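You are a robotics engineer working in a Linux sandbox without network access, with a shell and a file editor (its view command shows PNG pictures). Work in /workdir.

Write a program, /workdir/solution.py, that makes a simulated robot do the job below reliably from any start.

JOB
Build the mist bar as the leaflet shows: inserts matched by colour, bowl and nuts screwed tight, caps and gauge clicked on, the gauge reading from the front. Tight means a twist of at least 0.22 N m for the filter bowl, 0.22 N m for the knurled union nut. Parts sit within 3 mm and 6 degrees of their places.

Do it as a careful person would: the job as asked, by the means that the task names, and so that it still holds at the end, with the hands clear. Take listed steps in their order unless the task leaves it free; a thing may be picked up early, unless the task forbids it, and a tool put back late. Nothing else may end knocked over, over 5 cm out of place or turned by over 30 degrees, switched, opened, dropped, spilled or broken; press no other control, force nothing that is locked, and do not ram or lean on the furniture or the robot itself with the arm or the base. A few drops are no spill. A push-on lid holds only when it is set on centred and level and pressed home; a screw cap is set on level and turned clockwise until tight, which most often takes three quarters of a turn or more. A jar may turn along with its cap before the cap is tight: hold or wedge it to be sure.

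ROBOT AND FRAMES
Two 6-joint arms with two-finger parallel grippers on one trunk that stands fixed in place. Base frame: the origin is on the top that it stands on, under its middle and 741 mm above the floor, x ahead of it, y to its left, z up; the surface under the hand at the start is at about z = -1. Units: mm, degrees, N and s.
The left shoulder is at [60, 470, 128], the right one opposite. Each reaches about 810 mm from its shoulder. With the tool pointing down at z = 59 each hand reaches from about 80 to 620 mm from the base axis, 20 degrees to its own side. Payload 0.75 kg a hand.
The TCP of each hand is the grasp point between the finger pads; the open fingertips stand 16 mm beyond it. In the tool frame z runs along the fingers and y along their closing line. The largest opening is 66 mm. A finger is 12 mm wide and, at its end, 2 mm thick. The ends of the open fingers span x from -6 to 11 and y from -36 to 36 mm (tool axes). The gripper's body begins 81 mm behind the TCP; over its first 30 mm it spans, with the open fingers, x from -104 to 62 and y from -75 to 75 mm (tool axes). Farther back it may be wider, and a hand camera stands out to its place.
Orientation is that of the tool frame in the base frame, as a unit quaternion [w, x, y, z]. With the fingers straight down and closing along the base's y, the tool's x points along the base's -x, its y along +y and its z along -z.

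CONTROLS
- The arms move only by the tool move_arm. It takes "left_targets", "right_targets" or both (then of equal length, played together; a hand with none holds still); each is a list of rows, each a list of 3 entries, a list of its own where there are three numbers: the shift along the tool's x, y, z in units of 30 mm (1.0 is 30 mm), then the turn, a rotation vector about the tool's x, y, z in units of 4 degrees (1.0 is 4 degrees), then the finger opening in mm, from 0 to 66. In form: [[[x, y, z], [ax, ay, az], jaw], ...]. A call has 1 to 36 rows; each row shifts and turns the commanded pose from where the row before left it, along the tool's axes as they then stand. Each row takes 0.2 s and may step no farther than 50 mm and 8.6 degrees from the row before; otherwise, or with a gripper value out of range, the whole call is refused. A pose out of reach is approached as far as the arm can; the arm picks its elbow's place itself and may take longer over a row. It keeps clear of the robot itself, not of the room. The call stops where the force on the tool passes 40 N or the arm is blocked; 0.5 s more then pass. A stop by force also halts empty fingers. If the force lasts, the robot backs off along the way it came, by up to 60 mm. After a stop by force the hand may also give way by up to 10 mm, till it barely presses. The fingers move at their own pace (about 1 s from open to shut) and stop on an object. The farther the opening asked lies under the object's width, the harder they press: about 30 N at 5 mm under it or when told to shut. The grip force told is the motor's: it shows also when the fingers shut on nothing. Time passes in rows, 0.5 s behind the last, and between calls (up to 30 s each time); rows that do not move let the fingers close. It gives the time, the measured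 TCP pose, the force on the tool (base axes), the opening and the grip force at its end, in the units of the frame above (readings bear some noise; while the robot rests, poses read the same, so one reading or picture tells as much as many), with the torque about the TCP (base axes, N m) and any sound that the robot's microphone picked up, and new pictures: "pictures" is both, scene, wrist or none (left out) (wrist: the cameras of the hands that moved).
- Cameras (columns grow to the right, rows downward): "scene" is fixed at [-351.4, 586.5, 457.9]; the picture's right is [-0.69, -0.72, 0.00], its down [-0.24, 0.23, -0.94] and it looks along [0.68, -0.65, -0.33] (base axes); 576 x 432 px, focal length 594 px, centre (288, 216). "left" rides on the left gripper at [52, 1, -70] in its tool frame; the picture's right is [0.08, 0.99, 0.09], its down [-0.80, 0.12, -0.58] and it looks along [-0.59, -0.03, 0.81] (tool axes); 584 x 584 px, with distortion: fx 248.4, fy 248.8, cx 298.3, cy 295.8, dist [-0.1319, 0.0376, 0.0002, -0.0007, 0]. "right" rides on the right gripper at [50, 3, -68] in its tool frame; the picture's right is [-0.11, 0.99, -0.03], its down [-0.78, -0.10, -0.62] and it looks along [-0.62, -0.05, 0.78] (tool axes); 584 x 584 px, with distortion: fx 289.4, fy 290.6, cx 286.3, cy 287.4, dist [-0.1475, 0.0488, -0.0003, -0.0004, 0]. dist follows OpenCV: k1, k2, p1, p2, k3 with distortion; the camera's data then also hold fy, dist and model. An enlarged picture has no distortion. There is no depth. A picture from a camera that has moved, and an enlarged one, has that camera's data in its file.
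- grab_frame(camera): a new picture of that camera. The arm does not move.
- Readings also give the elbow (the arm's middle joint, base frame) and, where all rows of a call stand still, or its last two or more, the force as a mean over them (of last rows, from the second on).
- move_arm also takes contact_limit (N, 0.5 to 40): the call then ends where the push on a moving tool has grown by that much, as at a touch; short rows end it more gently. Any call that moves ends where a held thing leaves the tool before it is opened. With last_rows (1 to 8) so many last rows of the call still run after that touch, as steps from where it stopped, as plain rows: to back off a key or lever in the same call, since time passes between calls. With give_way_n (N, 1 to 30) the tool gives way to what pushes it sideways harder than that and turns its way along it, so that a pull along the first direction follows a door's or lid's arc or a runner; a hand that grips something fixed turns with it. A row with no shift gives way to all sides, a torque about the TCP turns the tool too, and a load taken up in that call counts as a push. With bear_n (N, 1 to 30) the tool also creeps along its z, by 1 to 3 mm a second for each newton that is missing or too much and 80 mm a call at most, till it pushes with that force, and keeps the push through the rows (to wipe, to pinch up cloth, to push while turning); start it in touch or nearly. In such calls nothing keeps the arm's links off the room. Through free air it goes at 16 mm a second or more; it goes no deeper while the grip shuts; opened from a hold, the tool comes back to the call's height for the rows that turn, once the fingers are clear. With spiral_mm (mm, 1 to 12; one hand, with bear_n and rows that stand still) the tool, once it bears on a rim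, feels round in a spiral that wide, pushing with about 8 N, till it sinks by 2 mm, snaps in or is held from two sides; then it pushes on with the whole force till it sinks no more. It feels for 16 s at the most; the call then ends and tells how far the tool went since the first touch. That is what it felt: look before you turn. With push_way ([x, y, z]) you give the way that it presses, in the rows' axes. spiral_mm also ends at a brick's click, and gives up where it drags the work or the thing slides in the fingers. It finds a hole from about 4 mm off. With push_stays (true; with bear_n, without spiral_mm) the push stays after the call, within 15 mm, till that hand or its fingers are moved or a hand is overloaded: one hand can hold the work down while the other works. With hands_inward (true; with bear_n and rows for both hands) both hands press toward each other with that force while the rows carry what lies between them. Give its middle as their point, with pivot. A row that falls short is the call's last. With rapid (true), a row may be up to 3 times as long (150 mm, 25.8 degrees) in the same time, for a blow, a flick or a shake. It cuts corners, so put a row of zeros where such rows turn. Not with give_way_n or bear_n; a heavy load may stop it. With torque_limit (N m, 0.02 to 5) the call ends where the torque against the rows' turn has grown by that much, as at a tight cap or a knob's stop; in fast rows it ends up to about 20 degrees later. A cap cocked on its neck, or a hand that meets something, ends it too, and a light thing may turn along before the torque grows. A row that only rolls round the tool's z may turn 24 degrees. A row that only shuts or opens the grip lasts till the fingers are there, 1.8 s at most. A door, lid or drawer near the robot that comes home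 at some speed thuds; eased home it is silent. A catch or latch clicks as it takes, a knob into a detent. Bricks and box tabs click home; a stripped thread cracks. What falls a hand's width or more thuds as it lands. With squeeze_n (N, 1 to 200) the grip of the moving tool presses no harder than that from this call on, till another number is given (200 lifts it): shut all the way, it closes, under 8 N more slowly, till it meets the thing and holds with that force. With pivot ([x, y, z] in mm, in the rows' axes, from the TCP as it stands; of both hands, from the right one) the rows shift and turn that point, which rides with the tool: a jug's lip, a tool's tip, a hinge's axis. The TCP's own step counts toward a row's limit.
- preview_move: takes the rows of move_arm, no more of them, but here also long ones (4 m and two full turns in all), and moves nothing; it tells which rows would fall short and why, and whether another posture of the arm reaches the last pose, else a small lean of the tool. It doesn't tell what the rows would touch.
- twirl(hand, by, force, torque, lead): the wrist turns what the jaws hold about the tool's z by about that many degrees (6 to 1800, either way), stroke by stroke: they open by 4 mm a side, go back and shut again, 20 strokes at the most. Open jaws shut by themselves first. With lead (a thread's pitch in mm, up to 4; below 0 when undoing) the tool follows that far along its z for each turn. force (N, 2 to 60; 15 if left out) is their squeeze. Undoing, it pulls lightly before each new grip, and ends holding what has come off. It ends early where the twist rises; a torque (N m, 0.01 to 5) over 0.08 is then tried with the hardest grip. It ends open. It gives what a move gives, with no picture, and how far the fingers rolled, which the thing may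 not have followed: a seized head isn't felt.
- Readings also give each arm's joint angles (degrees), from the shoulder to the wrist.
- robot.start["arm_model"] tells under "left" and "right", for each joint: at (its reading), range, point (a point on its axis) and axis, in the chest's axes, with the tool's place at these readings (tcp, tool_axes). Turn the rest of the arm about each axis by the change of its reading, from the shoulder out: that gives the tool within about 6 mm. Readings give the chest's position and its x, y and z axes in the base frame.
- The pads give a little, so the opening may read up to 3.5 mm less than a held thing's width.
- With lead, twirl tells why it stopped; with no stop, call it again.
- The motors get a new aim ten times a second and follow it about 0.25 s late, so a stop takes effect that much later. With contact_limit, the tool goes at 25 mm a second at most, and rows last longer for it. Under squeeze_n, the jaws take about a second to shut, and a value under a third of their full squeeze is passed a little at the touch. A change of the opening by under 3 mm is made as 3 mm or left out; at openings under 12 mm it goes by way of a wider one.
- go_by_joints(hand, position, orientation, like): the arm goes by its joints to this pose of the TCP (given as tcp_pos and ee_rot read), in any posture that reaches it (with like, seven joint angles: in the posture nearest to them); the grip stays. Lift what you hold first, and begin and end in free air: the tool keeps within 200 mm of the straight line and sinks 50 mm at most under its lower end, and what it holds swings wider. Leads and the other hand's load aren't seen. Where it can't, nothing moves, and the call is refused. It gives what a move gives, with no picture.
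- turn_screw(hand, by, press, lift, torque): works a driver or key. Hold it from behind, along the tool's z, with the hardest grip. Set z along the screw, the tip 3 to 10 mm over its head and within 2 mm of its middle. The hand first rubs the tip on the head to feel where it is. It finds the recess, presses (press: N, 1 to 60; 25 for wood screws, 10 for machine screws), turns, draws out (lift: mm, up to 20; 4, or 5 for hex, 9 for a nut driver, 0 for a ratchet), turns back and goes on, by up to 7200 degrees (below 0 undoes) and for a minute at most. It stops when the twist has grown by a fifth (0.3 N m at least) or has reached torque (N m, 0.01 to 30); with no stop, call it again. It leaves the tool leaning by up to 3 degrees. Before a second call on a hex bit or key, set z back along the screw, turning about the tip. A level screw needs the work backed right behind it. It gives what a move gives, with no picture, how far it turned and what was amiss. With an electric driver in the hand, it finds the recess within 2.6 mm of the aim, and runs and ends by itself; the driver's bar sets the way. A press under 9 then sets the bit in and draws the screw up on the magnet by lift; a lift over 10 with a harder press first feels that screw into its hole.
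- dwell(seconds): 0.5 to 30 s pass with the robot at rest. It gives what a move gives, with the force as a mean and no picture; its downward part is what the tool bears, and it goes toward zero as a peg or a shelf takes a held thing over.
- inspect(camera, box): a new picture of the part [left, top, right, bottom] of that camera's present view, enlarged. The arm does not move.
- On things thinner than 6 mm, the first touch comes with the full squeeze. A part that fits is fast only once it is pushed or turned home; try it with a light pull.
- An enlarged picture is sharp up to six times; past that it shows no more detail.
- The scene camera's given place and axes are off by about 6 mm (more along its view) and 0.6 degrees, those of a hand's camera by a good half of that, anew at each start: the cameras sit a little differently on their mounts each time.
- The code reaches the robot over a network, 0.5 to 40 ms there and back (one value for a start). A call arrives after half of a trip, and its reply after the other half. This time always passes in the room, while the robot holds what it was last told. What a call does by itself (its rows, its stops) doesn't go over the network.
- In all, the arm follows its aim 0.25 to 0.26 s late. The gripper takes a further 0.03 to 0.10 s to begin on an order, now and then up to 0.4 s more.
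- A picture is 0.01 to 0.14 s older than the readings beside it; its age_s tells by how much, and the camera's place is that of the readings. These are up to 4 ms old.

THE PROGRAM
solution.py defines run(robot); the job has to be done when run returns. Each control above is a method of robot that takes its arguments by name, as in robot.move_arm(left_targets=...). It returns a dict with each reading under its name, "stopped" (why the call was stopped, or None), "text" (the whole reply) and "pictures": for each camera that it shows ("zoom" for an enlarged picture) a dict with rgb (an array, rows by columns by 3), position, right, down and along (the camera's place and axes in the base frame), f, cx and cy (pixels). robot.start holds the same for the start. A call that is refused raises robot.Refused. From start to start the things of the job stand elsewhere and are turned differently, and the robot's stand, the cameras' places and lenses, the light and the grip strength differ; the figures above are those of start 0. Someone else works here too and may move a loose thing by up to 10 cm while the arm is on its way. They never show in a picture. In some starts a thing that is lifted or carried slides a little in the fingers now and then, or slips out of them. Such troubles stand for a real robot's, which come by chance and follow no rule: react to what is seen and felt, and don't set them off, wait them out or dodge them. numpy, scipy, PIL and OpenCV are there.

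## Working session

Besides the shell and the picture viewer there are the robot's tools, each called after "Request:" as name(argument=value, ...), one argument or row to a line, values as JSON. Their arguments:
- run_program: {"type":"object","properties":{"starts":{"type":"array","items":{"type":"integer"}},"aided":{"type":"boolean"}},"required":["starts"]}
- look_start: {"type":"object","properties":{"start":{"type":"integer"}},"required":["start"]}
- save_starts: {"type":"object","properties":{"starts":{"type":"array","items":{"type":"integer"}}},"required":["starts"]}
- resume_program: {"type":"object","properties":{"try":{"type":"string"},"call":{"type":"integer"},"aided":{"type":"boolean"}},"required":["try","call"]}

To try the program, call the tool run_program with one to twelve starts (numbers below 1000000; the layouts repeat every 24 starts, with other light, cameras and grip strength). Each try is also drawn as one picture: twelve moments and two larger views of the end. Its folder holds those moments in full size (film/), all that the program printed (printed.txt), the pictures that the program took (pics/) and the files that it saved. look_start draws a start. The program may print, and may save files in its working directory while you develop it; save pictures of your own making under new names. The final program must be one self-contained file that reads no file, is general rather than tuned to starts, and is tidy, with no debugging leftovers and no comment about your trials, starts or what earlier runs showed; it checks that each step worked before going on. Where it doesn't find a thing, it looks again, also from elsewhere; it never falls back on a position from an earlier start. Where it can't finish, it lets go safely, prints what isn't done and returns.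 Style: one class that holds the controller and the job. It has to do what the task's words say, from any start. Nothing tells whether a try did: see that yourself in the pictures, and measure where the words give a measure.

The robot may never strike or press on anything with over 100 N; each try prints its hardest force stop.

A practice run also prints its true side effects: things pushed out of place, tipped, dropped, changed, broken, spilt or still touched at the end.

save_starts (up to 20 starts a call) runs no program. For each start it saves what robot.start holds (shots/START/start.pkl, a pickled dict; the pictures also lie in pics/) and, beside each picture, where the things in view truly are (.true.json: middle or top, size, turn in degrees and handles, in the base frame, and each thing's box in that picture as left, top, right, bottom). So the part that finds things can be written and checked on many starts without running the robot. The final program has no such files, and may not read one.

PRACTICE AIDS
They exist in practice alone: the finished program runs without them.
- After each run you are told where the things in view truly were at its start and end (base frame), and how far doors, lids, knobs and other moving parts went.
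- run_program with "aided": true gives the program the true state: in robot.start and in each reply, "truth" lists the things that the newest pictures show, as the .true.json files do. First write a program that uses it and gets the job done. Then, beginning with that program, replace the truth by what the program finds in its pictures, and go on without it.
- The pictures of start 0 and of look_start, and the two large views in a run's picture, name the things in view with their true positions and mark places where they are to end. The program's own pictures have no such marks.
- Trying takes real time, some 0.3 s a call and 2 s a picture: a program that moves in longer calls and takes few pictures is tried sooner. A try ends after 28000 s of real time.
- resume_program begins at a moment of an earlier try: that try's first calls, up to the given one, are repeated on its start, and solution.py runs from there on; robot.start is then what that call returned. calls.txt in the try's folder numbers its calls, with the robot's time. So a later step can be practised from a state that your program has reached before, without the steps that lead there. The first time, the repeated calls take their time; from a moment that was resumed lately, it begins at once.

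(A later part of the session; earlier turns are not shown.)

```bash
cd /workdir; python3 tools/sum.py 034
```

```text
== 034_start1 sea0@61 scr0@134x2 bow0@196 ins2@326 ins3@368x6 ins3@459x2 ins4@514 ris2@562 ris3@599 ris4@640 nut2@689x10 nut2@892 nut2@899 nut2@899
   61 stock 16 ['bowl 404,-400,28 t93']; scale 1.055; 321 T bow0 0/0.44; 458 fitted ins 0.54 d1.2,0.2,-4.2 r-0.0,-0.3; 
   458 SETBACK ins3 'the insert sits askew'); 490 uns pass_onto 0.0,-0.1,3.0; 699 uns reach_down -0.4,1.6,0.1; 741 grip nut 0.41 d1.2,-0.5,-4.5 r-0.6,-0.5; 797 uns pass_onto 0.4,1.8,-3.6; 801 stopped in row 1 (left hand): the force on the tool passed its limit at 40 N (the readings; 808 uns pass_onto 1.0,1.8,-2.7; 822 stopped in row 1 (left hand): the force on the tool passed its limit at 40 N (the readings; 824 uns pass_onto 2.2,1.0,-2.3; 832 stopped in row 1 (left hand): the force on the tool passed its limit at 40 N (the readings; 835 uns pass_onto 2.1,1.0,-2.3; 861 stopped in row 1 (left hand): the force on the tool passed its limit at 40 N (the readings; 861 uns pass_onto -2.2,-0.5,1.3; 867 stopped in row 1 (left hand): the force on the tool passed its limit at 40 N (the readings; 875 uns pass_onto 4.7,0.7,-0.7; 876 grip nut 0.37 d-4.1,-1.1,1.3 r-2.3,-3.6; 885 stopped in row 1 (left hand): the force on the tool passed its limit at 40 N (the readings; 886 uns pass_onto 1.4,2.6,-2.9; 
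   889 SETBACK nut2 'the nut catches on its way down'); 890 stopped in row 6 (left hand): the held thing left the tool; the commanded pose is now the ; 899 stock 1 ['nut 378,103,2 t90']; 
   899 SETBACK nut2 'no hand can take the nut where it is'); 
   899 SETBACK nut2 'no hand can take the nut where it is'); 
   899 SETBACK nut2 'no hand can take the nut where it is'); 899 END 7 1008s clock 1096.0
== 034_start12 sea0@82 scr0@133 bow0@171 ins2@281 ins3@324 ins4@359 ris2@389 ris2@400 ris3@435 ris4@480 nut2@512 nut3@636 nut4@750 cap2@885x2 cap3@996 cap4@1029x2 gau1@1087x2
   63 conf cap 0.47; 63 conf cap 0.61; 65 conf cap 0.26; 65 conf cap 0.10; 67 conf cap 0.25; 67 conf cap 0.15; 69 conf cap 0.20; 69 conf cap 0.07; 71 conf cap 0.20; 71 conf cap 0.12; 73 conf cap 0.21; 73 conf cap 0.10; 75 conf cap 0.23; 75 conf cap 0.08; 77 conf cap 0.22; 77 conf cap 0.16; 79 conf cap 0.23; 79 conf cap 0.56; 82 conf cap 0.21; 82 conf cap 0.11; 82 stock 16 missing ['cap'] ['bowl 79,-269,26 t93']; scale 0.980; 171 fitted scr 0.47 d0.1,-0.2,-3.2 r0.3,0.6; 276 T bow0 -0/0.46; 296 grip ins 0.55 d-0.0,-0.2,4.6 r0.1,0.0; 399 uns reach_down -1.6,2.0,-2.6; 
   399 SETBACK ris2 'the fingers are held up on their way down'); 570 fitted nut 0.29 d0.3,-0.5,3.4 r0.0,0.0; 631 T nut2 13/0.44; 745 T nut3 56/0.46; 749 fitted nut 0.28 d0.1,-0.4,6.0 r0.0,0.0; 796 grip nut 0.47 d0.9,-0.1,-0.5 r0.2,7.3; 816 fitted nut 0.27 d0.4,-0.5,0.7 r0.0,0.0; 860 T nut4 13/0.06; 880 T nut4 19/0.43; 884 fitted nut 0.28 d0.4,-0.4,7.6 r0.0,0.0; 895 conf cap 0.27; 895 conf cap 0.10; 897 conf cap 0.27; 897 conf cap 0.12; 899 conf cap 0.28; 899 conf cap 0.12; 901 conf cap 0.25; 901 conf cap 0.15; 903 conf cap 0.23; 903 conf cap 0.16; 905 conf cap 0.26; 905 conf cap 0.13; 907 conf cap 0.19; 907 conf cap 0.06; 909 conf cap 0.22; 909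 conf cap 0.14; 911 conf cap 0.21; 911 conf cap 0.11; 913 conf cap 0.21; 913 conf cap 0.12; 913 stock 1 missing ['cap'] []; 923 conf cap 0.29; 923 conf cap 0.08; 925 conf cap 0.29; 925 conf cap 0.14; 927 conf cap 0.28; 927 conf cap 0.12; 929 conf cap 0.50; 929 conf cap 0.59; 929 stock 1 ['cap 260,186,12 t0']; 992 snap; 1024 snap; 1083 snap; 1140 snap; 1145 END 0 1413s clock 1537.6
== 034_start13 sea0@79 scr0@139x2 bow0@206 ins2@323 ins2@361 ins3@400 ins4@436 ris2@464 ris3@535 ris4@582x3 nut2@653 nut2@723 nut3@768 nut4@885 cap2@996x2 cap3@1052x3 cap4@1110x2 gau1@1157
   63 conf riser 0.26; 63 conf riser 0.23; 65 conf riser 0.24; 65 conf riser 0.23; 67 conf riser 0.22; 67 conf riser 0.21; 69 conf riser 0.20; 69 conf riser 0.20; 71 conf riser 0.18; 71 conf riser 0.17; 73 conf riser 0.18; 73 conf riser 0.17; 75 conf riser 0.20; 75 conf riser 0.18; 77 conf riser 0.17; 77 conf riser 0.16; 79 conf riser 0.17; 79 conf riser 0.15; 79 stock 16 missing ['riser'] ['screen 163,114,4 t91', 'bowl 384,465,15 t93']; scale 1.041; 170 uns reach_down -0.7,-1.7,0.3; 318 T bow0 0/0.45; 345 grip ins 0.16 d0.5,0.1,3.7 r-0.3,0.2; 346 grip ins 0.18 d-0.2,-0.1,8.1 r-1.5,-4.6; 
   346 SETBACK ins2 "the insert can't be made out between the fingers"); 349 grip ins 0.22 d-1.1,-0.4,-1.7 r0.7,-17.5; 350 grip ins 0.26 d-6.8,-0.0,-0.4 r-1.6,-24.9; 474 conf riser 0.22; 474 conf riser 0.18; 477 conf riser 0.11; 477 conf riser 0.02; 477 stock 1 missing ['riser'] []; 486 conf riser 0.19; 486 conf riser 0.02; 488 conf riser 0.17; 488 conf riser 0.03; 490 conf riser 0.11; 490 conf riser 0.01; 490 stock 1 missing ['riser'] []; 496 stock 1 ['riser 105,-304,11 t93']; 593 grip ris 0.35 d-0.1,0.1,1.8 r0.0,-4.0; 606 locate ris 0.60 d2.0,1.3,-3.3 r0.2,0.2; 722 uns reach_down -1.8,-1.1,-2.3; 
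   722 SETBACK nut2 'the fingers are held up on their way down'); 726 locate nut 0.36 d0.7,-1.3,-3.0 r0.0,0.0; 763 T nut2 -0/0.49; 782 neck por 0.29 d0.6,0.4,0.4 r0.0,0.0; 782 neck ris 0.26 d0.8,0.2,-0.0 r-0.8,-0.5; 880 T nut3 36/0.48; 927 fitted nut 0.23 d0.1,0.4,4.0 r0.0,0.0; 991 T nut4 5/0.51; 1048 snap; 1062 neck por 0.25 d-0.7,-0.8,0.4 r0.0,0.0; 1106 snap; 1153 snap; 1196 snap; 1202 END 0 1579s clock 1784.3
== 034_start14 sea0@67 scr0@132 bow0@180 ins2@274 ins3@310 ins4@341 ris2@384 ris3@428 ris4@475 nut2@511 nut3@645x5 nut3@726 nut4@836x5 cap2@967x3 cap3@1053 cap4@1086x2 gau1@1134 gau1@1178 gau1@1380 gau1@1494
   63 conf cap 0.40; 63 conf cap 0.61; 65 conf cap 0.32; 65 conf cap 0.55; 67 conf cap 0.43; 67 conf cap 0.60; 67 stock 16 ['bowl 342,418,28 t80']; scale 1.043; 132 fitted sea 0.60 d-1.3,0.3,-2.2 r4.0,-0.8; 195 neck fil 0.13 d-0.2,-0.2,-0.0 r0.0,0.0; 269 T bow0 0/0.46; 542 uns pass_onto 0.2,0.8,2.8; 571 grip nut 0.29 d-0.6,-0.1,0.0 r-0.5,2.9; 640 T nut2 6/0.50; 725 fitted nut 0.29 d-0.1,-0.1,1.6 r0.0,0.0; 
   725 SETBACK nut3 "the nut doesn't go home"); 831 T nut3 0/0.50; 907 fitted nut 0.29 d0.4,-0.2,0.9 r0.0,0.0; 919 fitted nut 0.29 d-0.2,-0.1,3.2 r0.0,0.0; 962 T nut4 21/0.48; 966 fitted nut 0.40 d0.2,0.9,-2.6 r0.0,1.0; 1007 snap; 1081 snap; 1130 snap; 1153 grip gau 0.45 d-0.2,0.2,2.5 r0.5,-9.7; 1177 fitted gau 0.24 d-0.1,1.3,-0.1 r-1.2,0.8; 
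   1177 SETBACK gau1 "the gauge isn't on its seat"); 1184 stock 1 missing ['gauge'] []; 1190 stock 1 missing ['gauge'] []; 1198 conf gauge 0.16; 1198 conf gauge 0.04; 1200 conf gauge 0.17; 1200 conf gauge 0.03; 1202 conf gauge 0.16; 1202 conf gauge 0.05; 1204 conf gauge 0.23; 1204 conf gauge 0.32; 1206 conf gauge 0.19; 1206 conf gauge 0.32; 1206 stock 1 missing ['gauge'] []; 1215 conf gauge 0.21; 1215 conf gauge 0.06; 1217 conf gauge 0.21; 1217 conf gauge 0.04; 1219 conf gauge 0.14; 1219 conf gauge 0.07; 1221 conf gauge 0.20; 1221 conf gauge 0.04; 1223 conf gauge 0.13; 1223 conf gauge 0.03; 1225 conf gauge 0.10; 1225 conf gauge 0.03; 1227 conf gauge 0.16; 1227 conf gauge 0.06; 1229 conf gauge 0.17; 1229 conf gauge 0.03; 1231 conf gauge 0.13; 1231 conf gauge 0.01; 1231 stock 1 missing ['gauge'] []; 1240 conf gauge 0.21; 1240 conf gauge 0.04; 1242 conf gauge 0.19; 1242 conf gauge 0.03; 1245 conf gauge 0.14; 1245 conf gauge 0.11; 1248 conf gauge 0.14; 1248 conf gauge 0.02; 1250 conf gauge 0.17; 1250 conf gauge 0.03; 1252 conf gauge 0.15; 1252 conf gauge 0.03; 1252 stock 1 missing ['gauge'] []; 1261 conf gauge 0.19; 1261 conf gauge 0.02; 1263 conf gauge 0.19; 1263 conf gauge 0.02; 1265 conf gauge 0.22; 1265 conf gauge 0.08; 1267 conf gauge 0.18; 1267 conf gauge 0.05; 1269 conf gauge 0.17; 1269 conf gauge 0.03; 1271 conf gauge 0.16; 1271 conf gauge 0.01; 1273 conf gauge 0.13; 1273 conf gauge 0.01; 1275 conf gauge 0.16; 1275 conf gauge 0.03; 1277 conf gauge 0.18; 1277 conf gauge 0.11; 1279 conf gauge 0.15; 1279 conf gauge 0.05; 1279 stock 1 missing ['gauge'] []; 1286 stock 1 missing ['gauge'] []; 1295 conf gauge 0.17; 1295 conf gauge 0.03; 1297 conf gauge 0.11; 1297 conf gauge 0.02; 1297 stock 1 missing ['gauge'] []; 1305 conf gauge 0.17; 1305 conf gauge 0.20; 1307 conf gauge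 0.22; 1307 conf gauge 0.36; 1307 stock 1 missing ['gauge'] []; 1315 conf gauge 0.13; 1315 conf gauge 0.12; 1317 conf gauge 0.16; 1317 conf gauge 0.18; 1317 stock 1 missing ['gauge'] []; 1325 conf gauge 0.19; 1325 conf gauge 0.20; 1325 stock 1 missing ['gauge'] []; 1334 conf gauge 0.12; 1334 conf gauge 0.02; 1336 conf gauge 0.22; 1336 conf gauge 0.02; 1338 conf gauge 0.13; 1338 conf gauge 0.01; 1340 conf gauge 0.10; 1340 conf gauge 0.01; 1342 conf gauge 0.09; 1342 conf gauge 0.01; 1344 conf gauge 0.11; 1344 conf gauge 0.01; 1346 conf gauge 0.10; 1346 conf gauge 0.01; 1348 conf gauge 0.10; 1348 conf gauge 0.02; 1350 conf gauge 0.08; 1350 conf gauge 0.01; 1352 conf gauge 0.12; 1352 conf gauge 0.08; 1352 stock 1 missing ['gauge'] []; 1360 conf gauge 0.10; 1360 conf gauge 0.06; 1360 stock 1 missing ['gauge'] []; 1368 conf gauge 0.15; 1368 conf gauge 0.06; 1370 conf gauge 0.16; 1370 conf gauge 0.06; 1372 conf gauge 0.08; 1372 conf gauge 0.05; 1374 conf gauge 0.11; 1374 conf gauge 0.11; 1374 stock 1 missing ['gauge'] []; 1380 stock 1 missing ['gauge'] []; 
   1380 SETBACK gau1 "a gauge isn't found"); 1386 stock 1 missing ['gauge'] []; 1392 stock 1 missing ['gauge'] []; 1400 conf gauge 0.17; 1400 conf gauge 0.04; 1402 conf gauge 0.14; 1402 conf gauge 0.03; 1404 conf gauge 0.16; 1404 conf gauge 0.04; 1406 conf gauge 0.12; 1406 conf gauge 0.06; 1406 stock 1 missing ['gauge'] []; 1415 conf gauge 0.16; 1415 conf gauge 0.02; 1417 conf gauge 0.21; 1417 conf gauge 0.06; 1419 conf gauge 0.18; 1419 conf gauge 0.13; 1421 conf gauge 0.16; 1421 conf gauge 0.03; 1423 conf gauge 0.19; 1423 conf gauge 0.10; 1425 conf gauge 0.17; 1425 conf gauge 0.02; 1425 stock 1 missing ['gauge'] []; 1434 conf gauge 0.21; 1434 conf gauge 0.04; 1436 conf gauge 0.19; 1436 conf gauge 0.03; 1438 conf gauge 0.17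; 1438 conf gauge 0.02; 1440 conf gauge 0.15; 1440 conf gauge 0.02; 1442 conf gauge 0.17; 1442 conf gauge 0.04; 1445 conf gauge 0.16; 1445 conf gauge 0.10; 1448 conf gauge 0.19; 1448 conf gauge 0.06; 1448 stock 1 missing ['gauge'] []; 1457 conf gauge 0.19; 1457 conf gauge 0.05; 1459 conf gauge 0.19; 1459 conf gauge 0.03; 1461 conf gauge 0.22; 1461 conf gauge 0.08; 1463 conf gauge 0.17; 1463 conf gauge 0.05; 1465 conf gauge 0.13; 1465 conf gauge 0.01; 1467 conf gauge 0.16; 1467 conf gauge 0.04; 1469 conf gauge 0.15; 1469 conf gauge 0.02; 1471 conf gauge 0.17; 1471 conf gauge 0.05; 1473 conf gauge 0.14; 1473 conf gauge 0.03; 1475 conf gauge 0.15; 1475 conf gauge 0.04; 1475 stock 1 missing ['gauge'] []; 1485 conf gauge 0.21; 1485 conf gauge 0.03; 1485 stock 1 missing ['gauge'] []; 1493 conf gauge 0.30; 1493 conf gauge 0.37; 1493 stock 1 ['gauge 165,-168,2 t77']; 
   1493 SETBACK gau1 'no hand can take the gauge where it is'); 
   1494 SETBACK gau1 'no hand can take the gauge where it is'); 1494 END 1 2016s clock 2160.6
== 034_start3 sea0@63 sea0@125 sea0@217 sea0@309 sea0@401
   63 conf cap 0.46; 63 conf cap 0.63; 63 stock 16 ['bowl 310,268,25 t93', 'riser 249,-145,5 t94']; scale 1.034; 96 fitted sea 0.64 d-0.3,0.5,-1.7 r3.3,0.1; 124 fitted sea 0.21 d-0.3,-1.2,1.7 r1.7,-0.4; 
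   124 SETBACK sea0 "the seal isn't on its seat"); 131 stock 1 missing ['seal'] []; 137 stock 1 missing ['seal'] []; 143 stock 1 missing ['seal'] []; 149 stock 1 missing ['seal'] []; 156 stock 1 missing ['seal'] []; 162 stock 1 missing ['seal'] []; 168 stock 1 missing ['seal'] []; 174 stock 1 missing ['seal'] []; 180 stock 1 missing ['seal'] []; 186 stock 1 missing ['seal'] []; 192 stock 1 missing ['seal'] []; 199 stock 1 missing ['seal'] []; 205 stock 1 missing ['seal'] []; 211 stock 1 missing ['seal'] []; 217 stock 1 missing ['seal'] []; 
   217 SETBACK sea0 "a seal isn't found"); 223 stock 1 missing ['seal'] []; 229 stock 1 missing ['seal'] []; 235 stock 1 missing ['seal'] []; 241 stock 1 missing ['seal'] []; 248 stock 1 missing ['seal'] []; 254 stock 1 missing ['seal'] []; 260 stock 1 missing ['seal'] []; 266 stock 1 missing ['seal'] []; 272 stock 1 missing ['seal'] []; 278 stock 1 missing ['seal'] []; 284 stock 1 missing ['seal'] []; 291 stock 1 missing ['seal'] []; 297 stock 1 missing ['seal'] []; 303 stock 1 missing ['seal'] []; 309 stock 1 missing ['seal'] []; 
   309 SETBACK sea0 "a seal isn't found"); 315 stock 1 missing ['seal'] []; 321 stock 1 missing ['seal'] []; 327 stock 1 missing ['seal'] []; 333 stock 1 missing ['seal'] []; 340 stock 1 missing ['seal'] []; 346 stock 1 missing ['seal'] []; 352 stock 1 missing ['seal'] []; 358 stock 1 missing ['seal'] []; 364 stock 1 missing ['seal'] []; 370 stock 1 missing ['seal'] []; 376 stock 1 missing ['seal'] []; 383 stock 1 missing ['seal'] []; 389 stock 1 missing ['seal'] []; 395 stock 1 missing ['seal'] []; 401 stock 1 missing ['seal'] []; 
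   401 SETBACK sea0 "a seal isn't found"); 407 stock 1 missing ['seal'] []; 413 stock 1 missing ['seal'] []; 419 stock 1 missing ['seal'] []; 425 stock 1 missing ['seal'] []; 432 stock 1 missing ['seal'] []; 438 stock 1 missing ['seal'] []; 444 stock 1 missing ['seal'] []; 450 stock 1 missing ['seal'] []; 456 stock 1 missing ['seal'] []; 462 stock 1 missing ['seal'] []; 468 stock 1 missing ['seal'] []; 475 stock 1 missing ['seal'] []; 481 stock 1 missing ['seal'] []; 487 stock 1 missing ['seal'] []; 493 stock 1 missing ['seal'] []; 
   493 SETBACK sea0 "a seal isn't found"); 493 END 16 536s clock 681.9
== 034_start8 sea0@71 scr0@137 bow0@182 ins2@310 ins2@348 ins3@379 ins4@411 ris2@443 ris3@489 ris4@527 nut2@559 nut3@666 nut3@713 nut3@779 nut3@779
   64 conf bowl 0.45; 64 conf bowl 0.54; 67 conf cap 0.43; 67 conf cap 0.66; 69 conf cap 0.46; 69 conf cap 0.68; 71 conf cap 0.48; 71 conf cap 0.67; 71 stock 16 ['bowl 429,419,20 t93']; scale 1.025; 182 fitted scr 0.46 d0.5,-0.6,-3.1 r0.7,1.0; 305 T bow0 0/0.47; 331 grip ins 0.15 d1.1,0.7,0.6 r0.4,8.4; 332 grip ins 0.20 d2.1,0.2,4.8 r-2.3,-5.6; 
   332 SETBACK ins2 "the insert can't be made out between the fingers"); 335 grip ins 0.14 d0.3,0.2,-1.4 r0.9,-11.6; 336 grip ins 0.24 d-5.8,0.3,-2.8 r-0.4,-17.8; 339 grip ins 0.18 d-0.6,-0.3,-1.6 r2.5,-15.0; 340 grip ins 0.26 d-5.9,0.3,-2.6 r-0.4,-17.6; 350 locate ins 0.50 d-3.1,2.1,1.7 r0.0,0.0; 561 locate nut 0.50 d2.6,0.5,-2.3 r0.0,0.0; 661 T nut2 15/0.45; 712 fitted nut 0.18 d0.8,2.6,-0.8 r-0.4,-0.7; 
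   712 SETBACK nut3 "the nut isn't on its seat"); 722 conf nut 0.26; 722 conf nut 0.05; 724 conf nut 0.31; 724 conf nut 0.06; 726 conf nut 0.18; 726 conf nut 0.04; 728 conf nut 0.22; 728 conf nut 0.07; 730 conf nut 0.31; 730 conf nut 0.07; 732 conf nut 0.15; 732 conf nut 0.03; 732 stock 1 missing ['nut'] []; 742 conf nut 0.16; 742 conf nut 0.00; 744 conf nut 0.11; 744 conf nut 0.02; 744 stock 1 missing ['nut'] []; 753 conf nut 0.19; 753 conf nut 0.03; 755 conf nut 0.14; 755 conf nut 0.03; 757 conf nut 0.15; 757 conf nut 0.03; 759 conf nut 0.11; 759 conf nut 0.04; 761 conf nut 0.15; 761 conf nut 0.03; 763 conf nut 0.17; 763 conf nut 0.03; 765 conf nut 0.14; 765 conf nut 0.02; 767 conf nut 0.13; 767 conf nut 0.03; 769 conf nut 0.15; 769 conf nut 0.02; 771 conf nut 0.14; 771 conf nut 0.02; 771 stock 1 missing ['nut'] []; 779 conf nut 0.25; 779 conf nut 0.40; 779 stock 1 ['nut 179,-35,7 t101']; 
   779 SETBACK nut3 'no hand can take the nut where it is'); 
   779 SETBACK nut3 'no hand can take the nut where it is'); 
   779 SETBACK nut3 'no hand can take the nut where it is'); 779 END 6 1010s clock 1071.6
```

```bash
cd /workdir && ls && wc -l src/* mist.py
```

```text
__pycache__
build.sh
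dev.py
exp
mist.py
pics
runs
shots
solution.py
src
start0
state
tools
viz
    57 src/00_head.py
    19 src/05_shapes.py
    44 src/07_bench.py
   111 src/10_math.py
    84 src/20_shape.py
   209 src/30_motion.py
   124 src/40_calib.py
   132 src/50_outline.py
   262 src/60_search.py
   196 src/70_plan.py
   346 src/80_handle.py
    76 src/90_job.py
  1660 mist.py
  3320 total
```

```bash
cd /workdir && cat src/00_head* src/05_shapes* src/07_bench* src/90_job*
```

```text
"""Builds the mist bar of the leaflet with two soft arms and their hand cameras.

The arms first calibrate themselves from overlapping pictures of the bench. Every part is a
body of revolution: it is spotted by colour, located by fitting its outline to the pictures,
measured again between the fingers, fitted, and checked in place before the next one is taken.
Lengths are in mm and angles in radians unless a name says otherwise.
"""
from collections import Counter
from functools import lru_cache
from itertools import combinations, permutations, product
from types import SimpleNamespace as Record

import cv2
import numpy as np
from scipy.linalg import block_diag
from scipy.sparse import coo_matrix
from scipy.sparse.csgraph import connected_components, dijkstra
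from scipy.spatial import Delaunay, cKDTree
from scipy.spatial.transform import Rotation

cv2.setNumThreads(1)

DEG = np.pi / 180
UP = np.array([0.0, 0.0, 1.0])
HANDS = ("left", "right")

# The arms: link lengths, the bend built into the upper arm, and half of each joint's friction band.
UPPER_ARM, FOREARM, WRIST_TO_TCP, ELBOW_CRANK = 305.85, 300.0, 199.7, 11.227 * DEG
JOINTS = [0, 1, 3, 4, 5, 6]
JOINT_LOW = np.array([-170, -95, 24, -120, 14, -170]) * DEG
JOINT_HIGH = np.array([170, 67, 170, 120, 123, 170]) * DEG
FRICTION_BAND = np.array([0.25, 1.1, 0.4, 0.3, 0.35, 0.35]) * DEG
STIFFNESS = np.array([250, 250, 320, 100, 100, 100]) * 1000.0
DRAG = np.array([0.08, 0.8, 0.22, 0.08, 0.12, 0.12]) * DEG
# Expected size of the calibration terms: joint offsets, sag, camera shift and camera turn.
CALIBRATION_SPREAD = np.r_[np.array([1, 1, 1, 2, 2, 2, .3, .3, .6, .6]) * DEG, [3.5] * 3, [0.3 * DEG] * 3]

# Views from above everything on the bench: bearing (toward the other arm), radius, and in degrees
# the hand's roll, its lean outward and its lean sideways.
TRAVEL_HEIGHT = 335.0
SURVEY = [(-20, 330, 0, 0, 0), (5, 250, 120, 0, 0), (15, 470, -25, 18, 0), (30, 380, -110, 0, 15),
          (40, 300, 20, -10, -15), (48, 520, 0, 22, 0), (60, 440, 100, 5, 0), (70, 400, -50, 0, -12),
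          (78, 470, 10, 12, 10), (95, 250, 40, 0, 0), (125, 260, -20, 8, 0)]

# A finger in sections along the tool's z: its back and front (x), and its inner and outer face beyond the opening.
FINGER = [(16, -0.5, 9, 0, 1.5), (0, -7, 13, 1.3, 8), (-20, -15, 17, 3, 17), (-37, -22, 21, 4.5, 24),
          (-55, -27, 30, 6, 27)]
# The rest of the hand, as boxes in the tool frame.
HAND_BOXES = [((-35, -75, -112), (33, 75, -80)), ((-112, -24, -140), (-35, 24, -92)), ((33, -10, -93), (62, 10, -70)),
              ((-35, -30, -220), (25, 30, -110))]
HAND_CORNERS = np.array([list(product(*zip(*box))) for box in HAND_BOXES])
# The robot's own parts on the bench, as profiles: the base of each arm, and that of the leaning mast between them.
ARM_BASE = [(120, 0), (110, 12), (70, 12), (70, 60), (55, 62), (50, 220)]
MAST_BASE, MAST_LEAN = [(56, 0), (54, 56), (43, 58), (43, 112), (22, 114)], 0.4
SPINS = np.arange(36) * 10 * DEG
# Half the cells of a scan across an outline, and the fit's score from which a part counts as seen.
SCAN, SURE = 24, 0.28

# Profiles (radius, height) at nominal size. The bar's necks count their height from the bench.
SHAPES = {
    "seal": [(20.8, 0), (24.4, 0.6), (24.4, 7.3), (20.8, 8), (19.5, 6.7), (19.5, 1.5)],
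    "screen": [(12.4, 0.8), (12.4, 8.1), (12.4, 52), (12.4, 59.2), (11.3, 60), (9.3, 58.6), (9.3, 1.4)],
    "bowl": [(20.7, 0), (24, 0), (24, 20), (22.4, 20.3), (22.4, 57), (19.3, 60), (0, 60), (0, 54), (19.5, 54),
             (19.5, 1.5)],
    "insert": [(0, 0), (6.9, 1), (6.9, 12), (10.1, 12), (10.1, 13.9), (5.9, 13.9), (5.9, 26.8), (4.6, 28), (1.7, 28),
               (0, 28)],
    "riser": [(6.3, 0), (10.2, 1.1), (10.2, 3.1), (8.4, 3.9), (8.4, 58.5), (5, 60), (4.95, 68.8), (3.9, 70), (2.2, 70),
              (0, 70), (0, 18), (6.3, 18)],
    "nut": [(11.5, 1), (15.2, 0), (15.3, 20), (8.9, 20), (8.9, 14.6), (11.5, 14)],
    "cap": [(5.3, 0), (9, 0), (9, 15.9), (4, 20.9), (2.2, 20.9), (0, 20.9), (0, 10.6), (5.3, 10.6)],
    "gauge": [(0, 0), (4.9, 1), (4.9, 12), (8, 12), (8, 20), (20, 20), (20, 36.5), (18, 38), (2, 38), (0, 38)],
    "filter": [(0, 35), (25, 35), (25, 47.9), (19, 49), (18.8, 68.4), (15.3, 69), (14.2, 67.7), (14.2, 50), (9, 50),
               (9, 72.8), (7, 75), (0, 75)],
    "socket": [(5.3, 45), (10.9, 44.7), (10.9, 62.3), (10.3, 63), (6.8, 63), (5.3, 61.3)],
    "port": [(7.2, 45), (15.9, 45), (15.9, 46.5), (10.9, 47), (11, 62.7), (8.2, 63), (7.2, 61.9)],
}

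# The tilts in degrees at which a part can rest, the height at which it shows best when it stands, and its tones.
RESTS = {"seal": (0,), "screen": (0, 90), "bowl": (0, 88, 180), "insert": (0, 74, 108), "riser": (0, 92),
         "nut": (0, 90, 180), "cap": (0, 90), "gauge": (0, 52, 90, 180)}
TELLTALE = {"seal": 7, "screen": 58, "bowl": 40, "insert": 15, "riser": 52, "nut": 17, "cap": 15, "gauge": 37}
TONES = {"seal": ["red"], "screen": ["white"], "bowl": ["blue"], "insert": ["blue", "red", "green"],
         "riser": ["white"] * 3, "nut": ["dark"] * 3, "cap": ["yellow"] * 3, "gauge": ["white"]}

# The bar, with x from the filter toward the outlets and its front toward -y: its necks, and boxes that hold it.
NECKS = [("filter", 0), ("socket", 67.5), ("port", 129.5), ("port", 191), ("port", 252.5)]
BAR_BOXES = [((-27, -18, 0), (277, 18, 45)), ((-60, -11, 12), (292, 11, 36)), ((28, -39, 0), (46, 39, 6)),
             ((213, -39, 0), (231, 39, 6)), ((28, -21, 0), (46, 21, 48)), ((213, -21, 0), (231, 21, 48))]
BOARD_SIZES, BOARD_TOP, HOLDER_TOP = [(220, 190), (170, 170)], 10.0, 19.0

# The plan of the bench on which pictures are compared: the size of a cell, its corner and its cells along x and y.
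CELL, PLAN_CORNER, PLAN_SIZE = 2.5, np.array([-350.0, -750.0]), (480, 600)

# How a part is held and fitted. pinch: the grip's height over its foot; aside: the grip's distance from its axis;
# meets: the heights of its foot where it passes onto something; seat: that height at the end, and tight: after
# screwing; squeeze and push: forces in N; pad: the opening with which the fingertips can press on its top.
HANDLING = {
    "seal": Record(pinch=8.6, aside=21.95, width=4.9, squeeze=15, meets=[69], seat=49, tight=None, push=20, pad=43),
    "screen": Record(pinch=42, aside=0, width=24.4, squeeze=15, meets=[75], seat=50, tight=None, push=12, pad=20),
    "bowl": Record(pinch=40, aside=0, width=44.8, squeeze=200, meets=[110, 69], seat=63.5, tight=56.6, push=3, pad=0),
    "insert": Record(pinch=20.5, aside=0, width=11.8, squeeze=25, meets=[63], seat=51.5, tight=None, push=8, pad=0),
    "riser": Record(pinch=40, aside=0, width=16.8, squeeze=25, meets=[79], seat=65, tight=None, push=8, pad=0),
    "nut": Record(pinch=10.5, aside=0, width=30.8, squeeze=200, meets=[135, 110, 68], seat=60, tight=54.3, push=3, pad=24),
    "cap": Record(pinch=7.5, aside=0, width=18, squeeze=200, meets=[135], seat=124.2, tight=None, push=10, pad=0),
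    "gauge": Record(pinch=28, aside=0, width=40, squeeze=200, meets=[63], seat=52, tight=None, push=14, pad=34),
}
# The seal is let go just over the lip of its neck, and pressed down from there.
SEAL_RELEASE = 66.5
GENTLE = 3
CLICKING = ("cap", "gauge")
PITCH = 2.0
TIGHT_TORQUE = 0.22
# Seen from above, the needle at rest points this far from the bar's x when the gauge reads from the front.
NEEDLE = -135 * DEG
# The angles in degrees between the hand and a part's axis: for fitting it, and for turning it over on the bench.
FITTING_TILTS = [0, 10, -10, 20, -20]
TURNING_TILTS = [38, -38, 48, -48, 60, -60, 90, -90, 135, -135]
# Sideways steps with which a part that catches on an edge is tried again.
NUDGES = np.array([(0, 0, 0), (0, 0, 0), (1, 0, 0), (-0.5, 0.9, 0), (-0.5, -0.9, 0), (-1.7, 0, 0), (0.9, 1.5, 0),
                   (0.9, -1.5, 0)])

    # ------------------------------------------------------------------ the job

    def steps_left(self):
        """The leaflet's steps that are still to be done, in its order: each a kind of part and its neck."""
        filter_neck, socket, *ports = self.necks
        steps = [(kind, filter_neck) for kind in ("seal", "screen", "bowl")]
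        steps += [(kind, port) for kind in ("insert", "riser", "nut", "cap") for port in ports] + [("gauge", socket)]
        return [(kind, neck) for kind, neck in steps if all(part.kind != kind for part in neck.parts)]

    def choose_part(self, kind, neck):
        """The insert of the neck's colour, or that one of like parts which leaves the least to be handed over."""
        parts = [part for part in self.parts
                 if part.kind == kind and part.neck is None and (kind != "insert" or part.tone == neck.tone)]
        necks = [other for needed, other in self.steps_left() if needed == kind]

        def strain(part, neck):
            reach = min(max(np.linalg.norm(thing.pose[:2, 3] - arm.shoulder[:2]) for thing in (part, neck))
                        for arm in self.arms.values())
            way = np.linalg.norm(part.pose[:2, 3] - neck.pose[:2, 3])
            return np.clip(reach, 520, 640) + 0.01 * way - 500 * (way < 15)

        return min(permutations(parts), key=lambda order: sum(map(strain, order, necks)))[0]

    def do_step(self, kind, neck):
        self.search(kind)
        part, clicked = self.choose_part(kind, neck), False
        for _ in range(5):
            move = self.approach(part, neck)
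            if self.in_line(part, neck):
                break
            self.pick(part, move)
            if move.last:
                clicked = self.mount(move.arm, neck, move.goal)
                break
            self.set_down(move.arm, move.goal)
        else:
            raise RuntimeError(f"the {kind} can't be brought into a good grip")
        self.send_home(move.arm, part, neck, clicked)
        if HANDLING[kind].tight:
            self.screw(move.arm, part, neck)
        part.neck = neck
        neck.parts.append(part)

    def free_hands(self):
        """After a setback: put down what is held, and lift the hands off the work."""
        for arm in self.arms.values():
            if arm.load:
                self.rise(arm, 90)
                arm.load.pose = self.tool(arm) @ arm.grip
                spot = self.free_spots(arm.load)[HANDS.index(arm.name)]
                lowest = carried(arm.load.pose, skin(arm.load.kind) * self.scale)[:, 2].min()
                self.set_down(arm, shifted(arm.load.pose, spot - np.r_[self.middle(arm.load)[:2], lowest]))
            elif self.tool(arm)[2, 3] < 170:
                self.let_go(arm, 60)

    def build(self):
        self.survey()
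        setbacks = Counter()
        while self.steps_left():
            kind, neck = self.steps_left()[0]
            try:
                if setbacks[kind, id(neck)]:
                    self.free_hands()
                self.do_step(kind, neck)
            except (RuntimeError, self.robot.Refused) as setback:
                print("Setback:", setback)
                setbacks[kind, id(neck)] += 1
                if setbacks[kind, id(neck)] > 5:
                    break
        for arm in self.arms.values():
            self.park(arm)


def run(robot):
    MistBarBuilder(robot).build()
```

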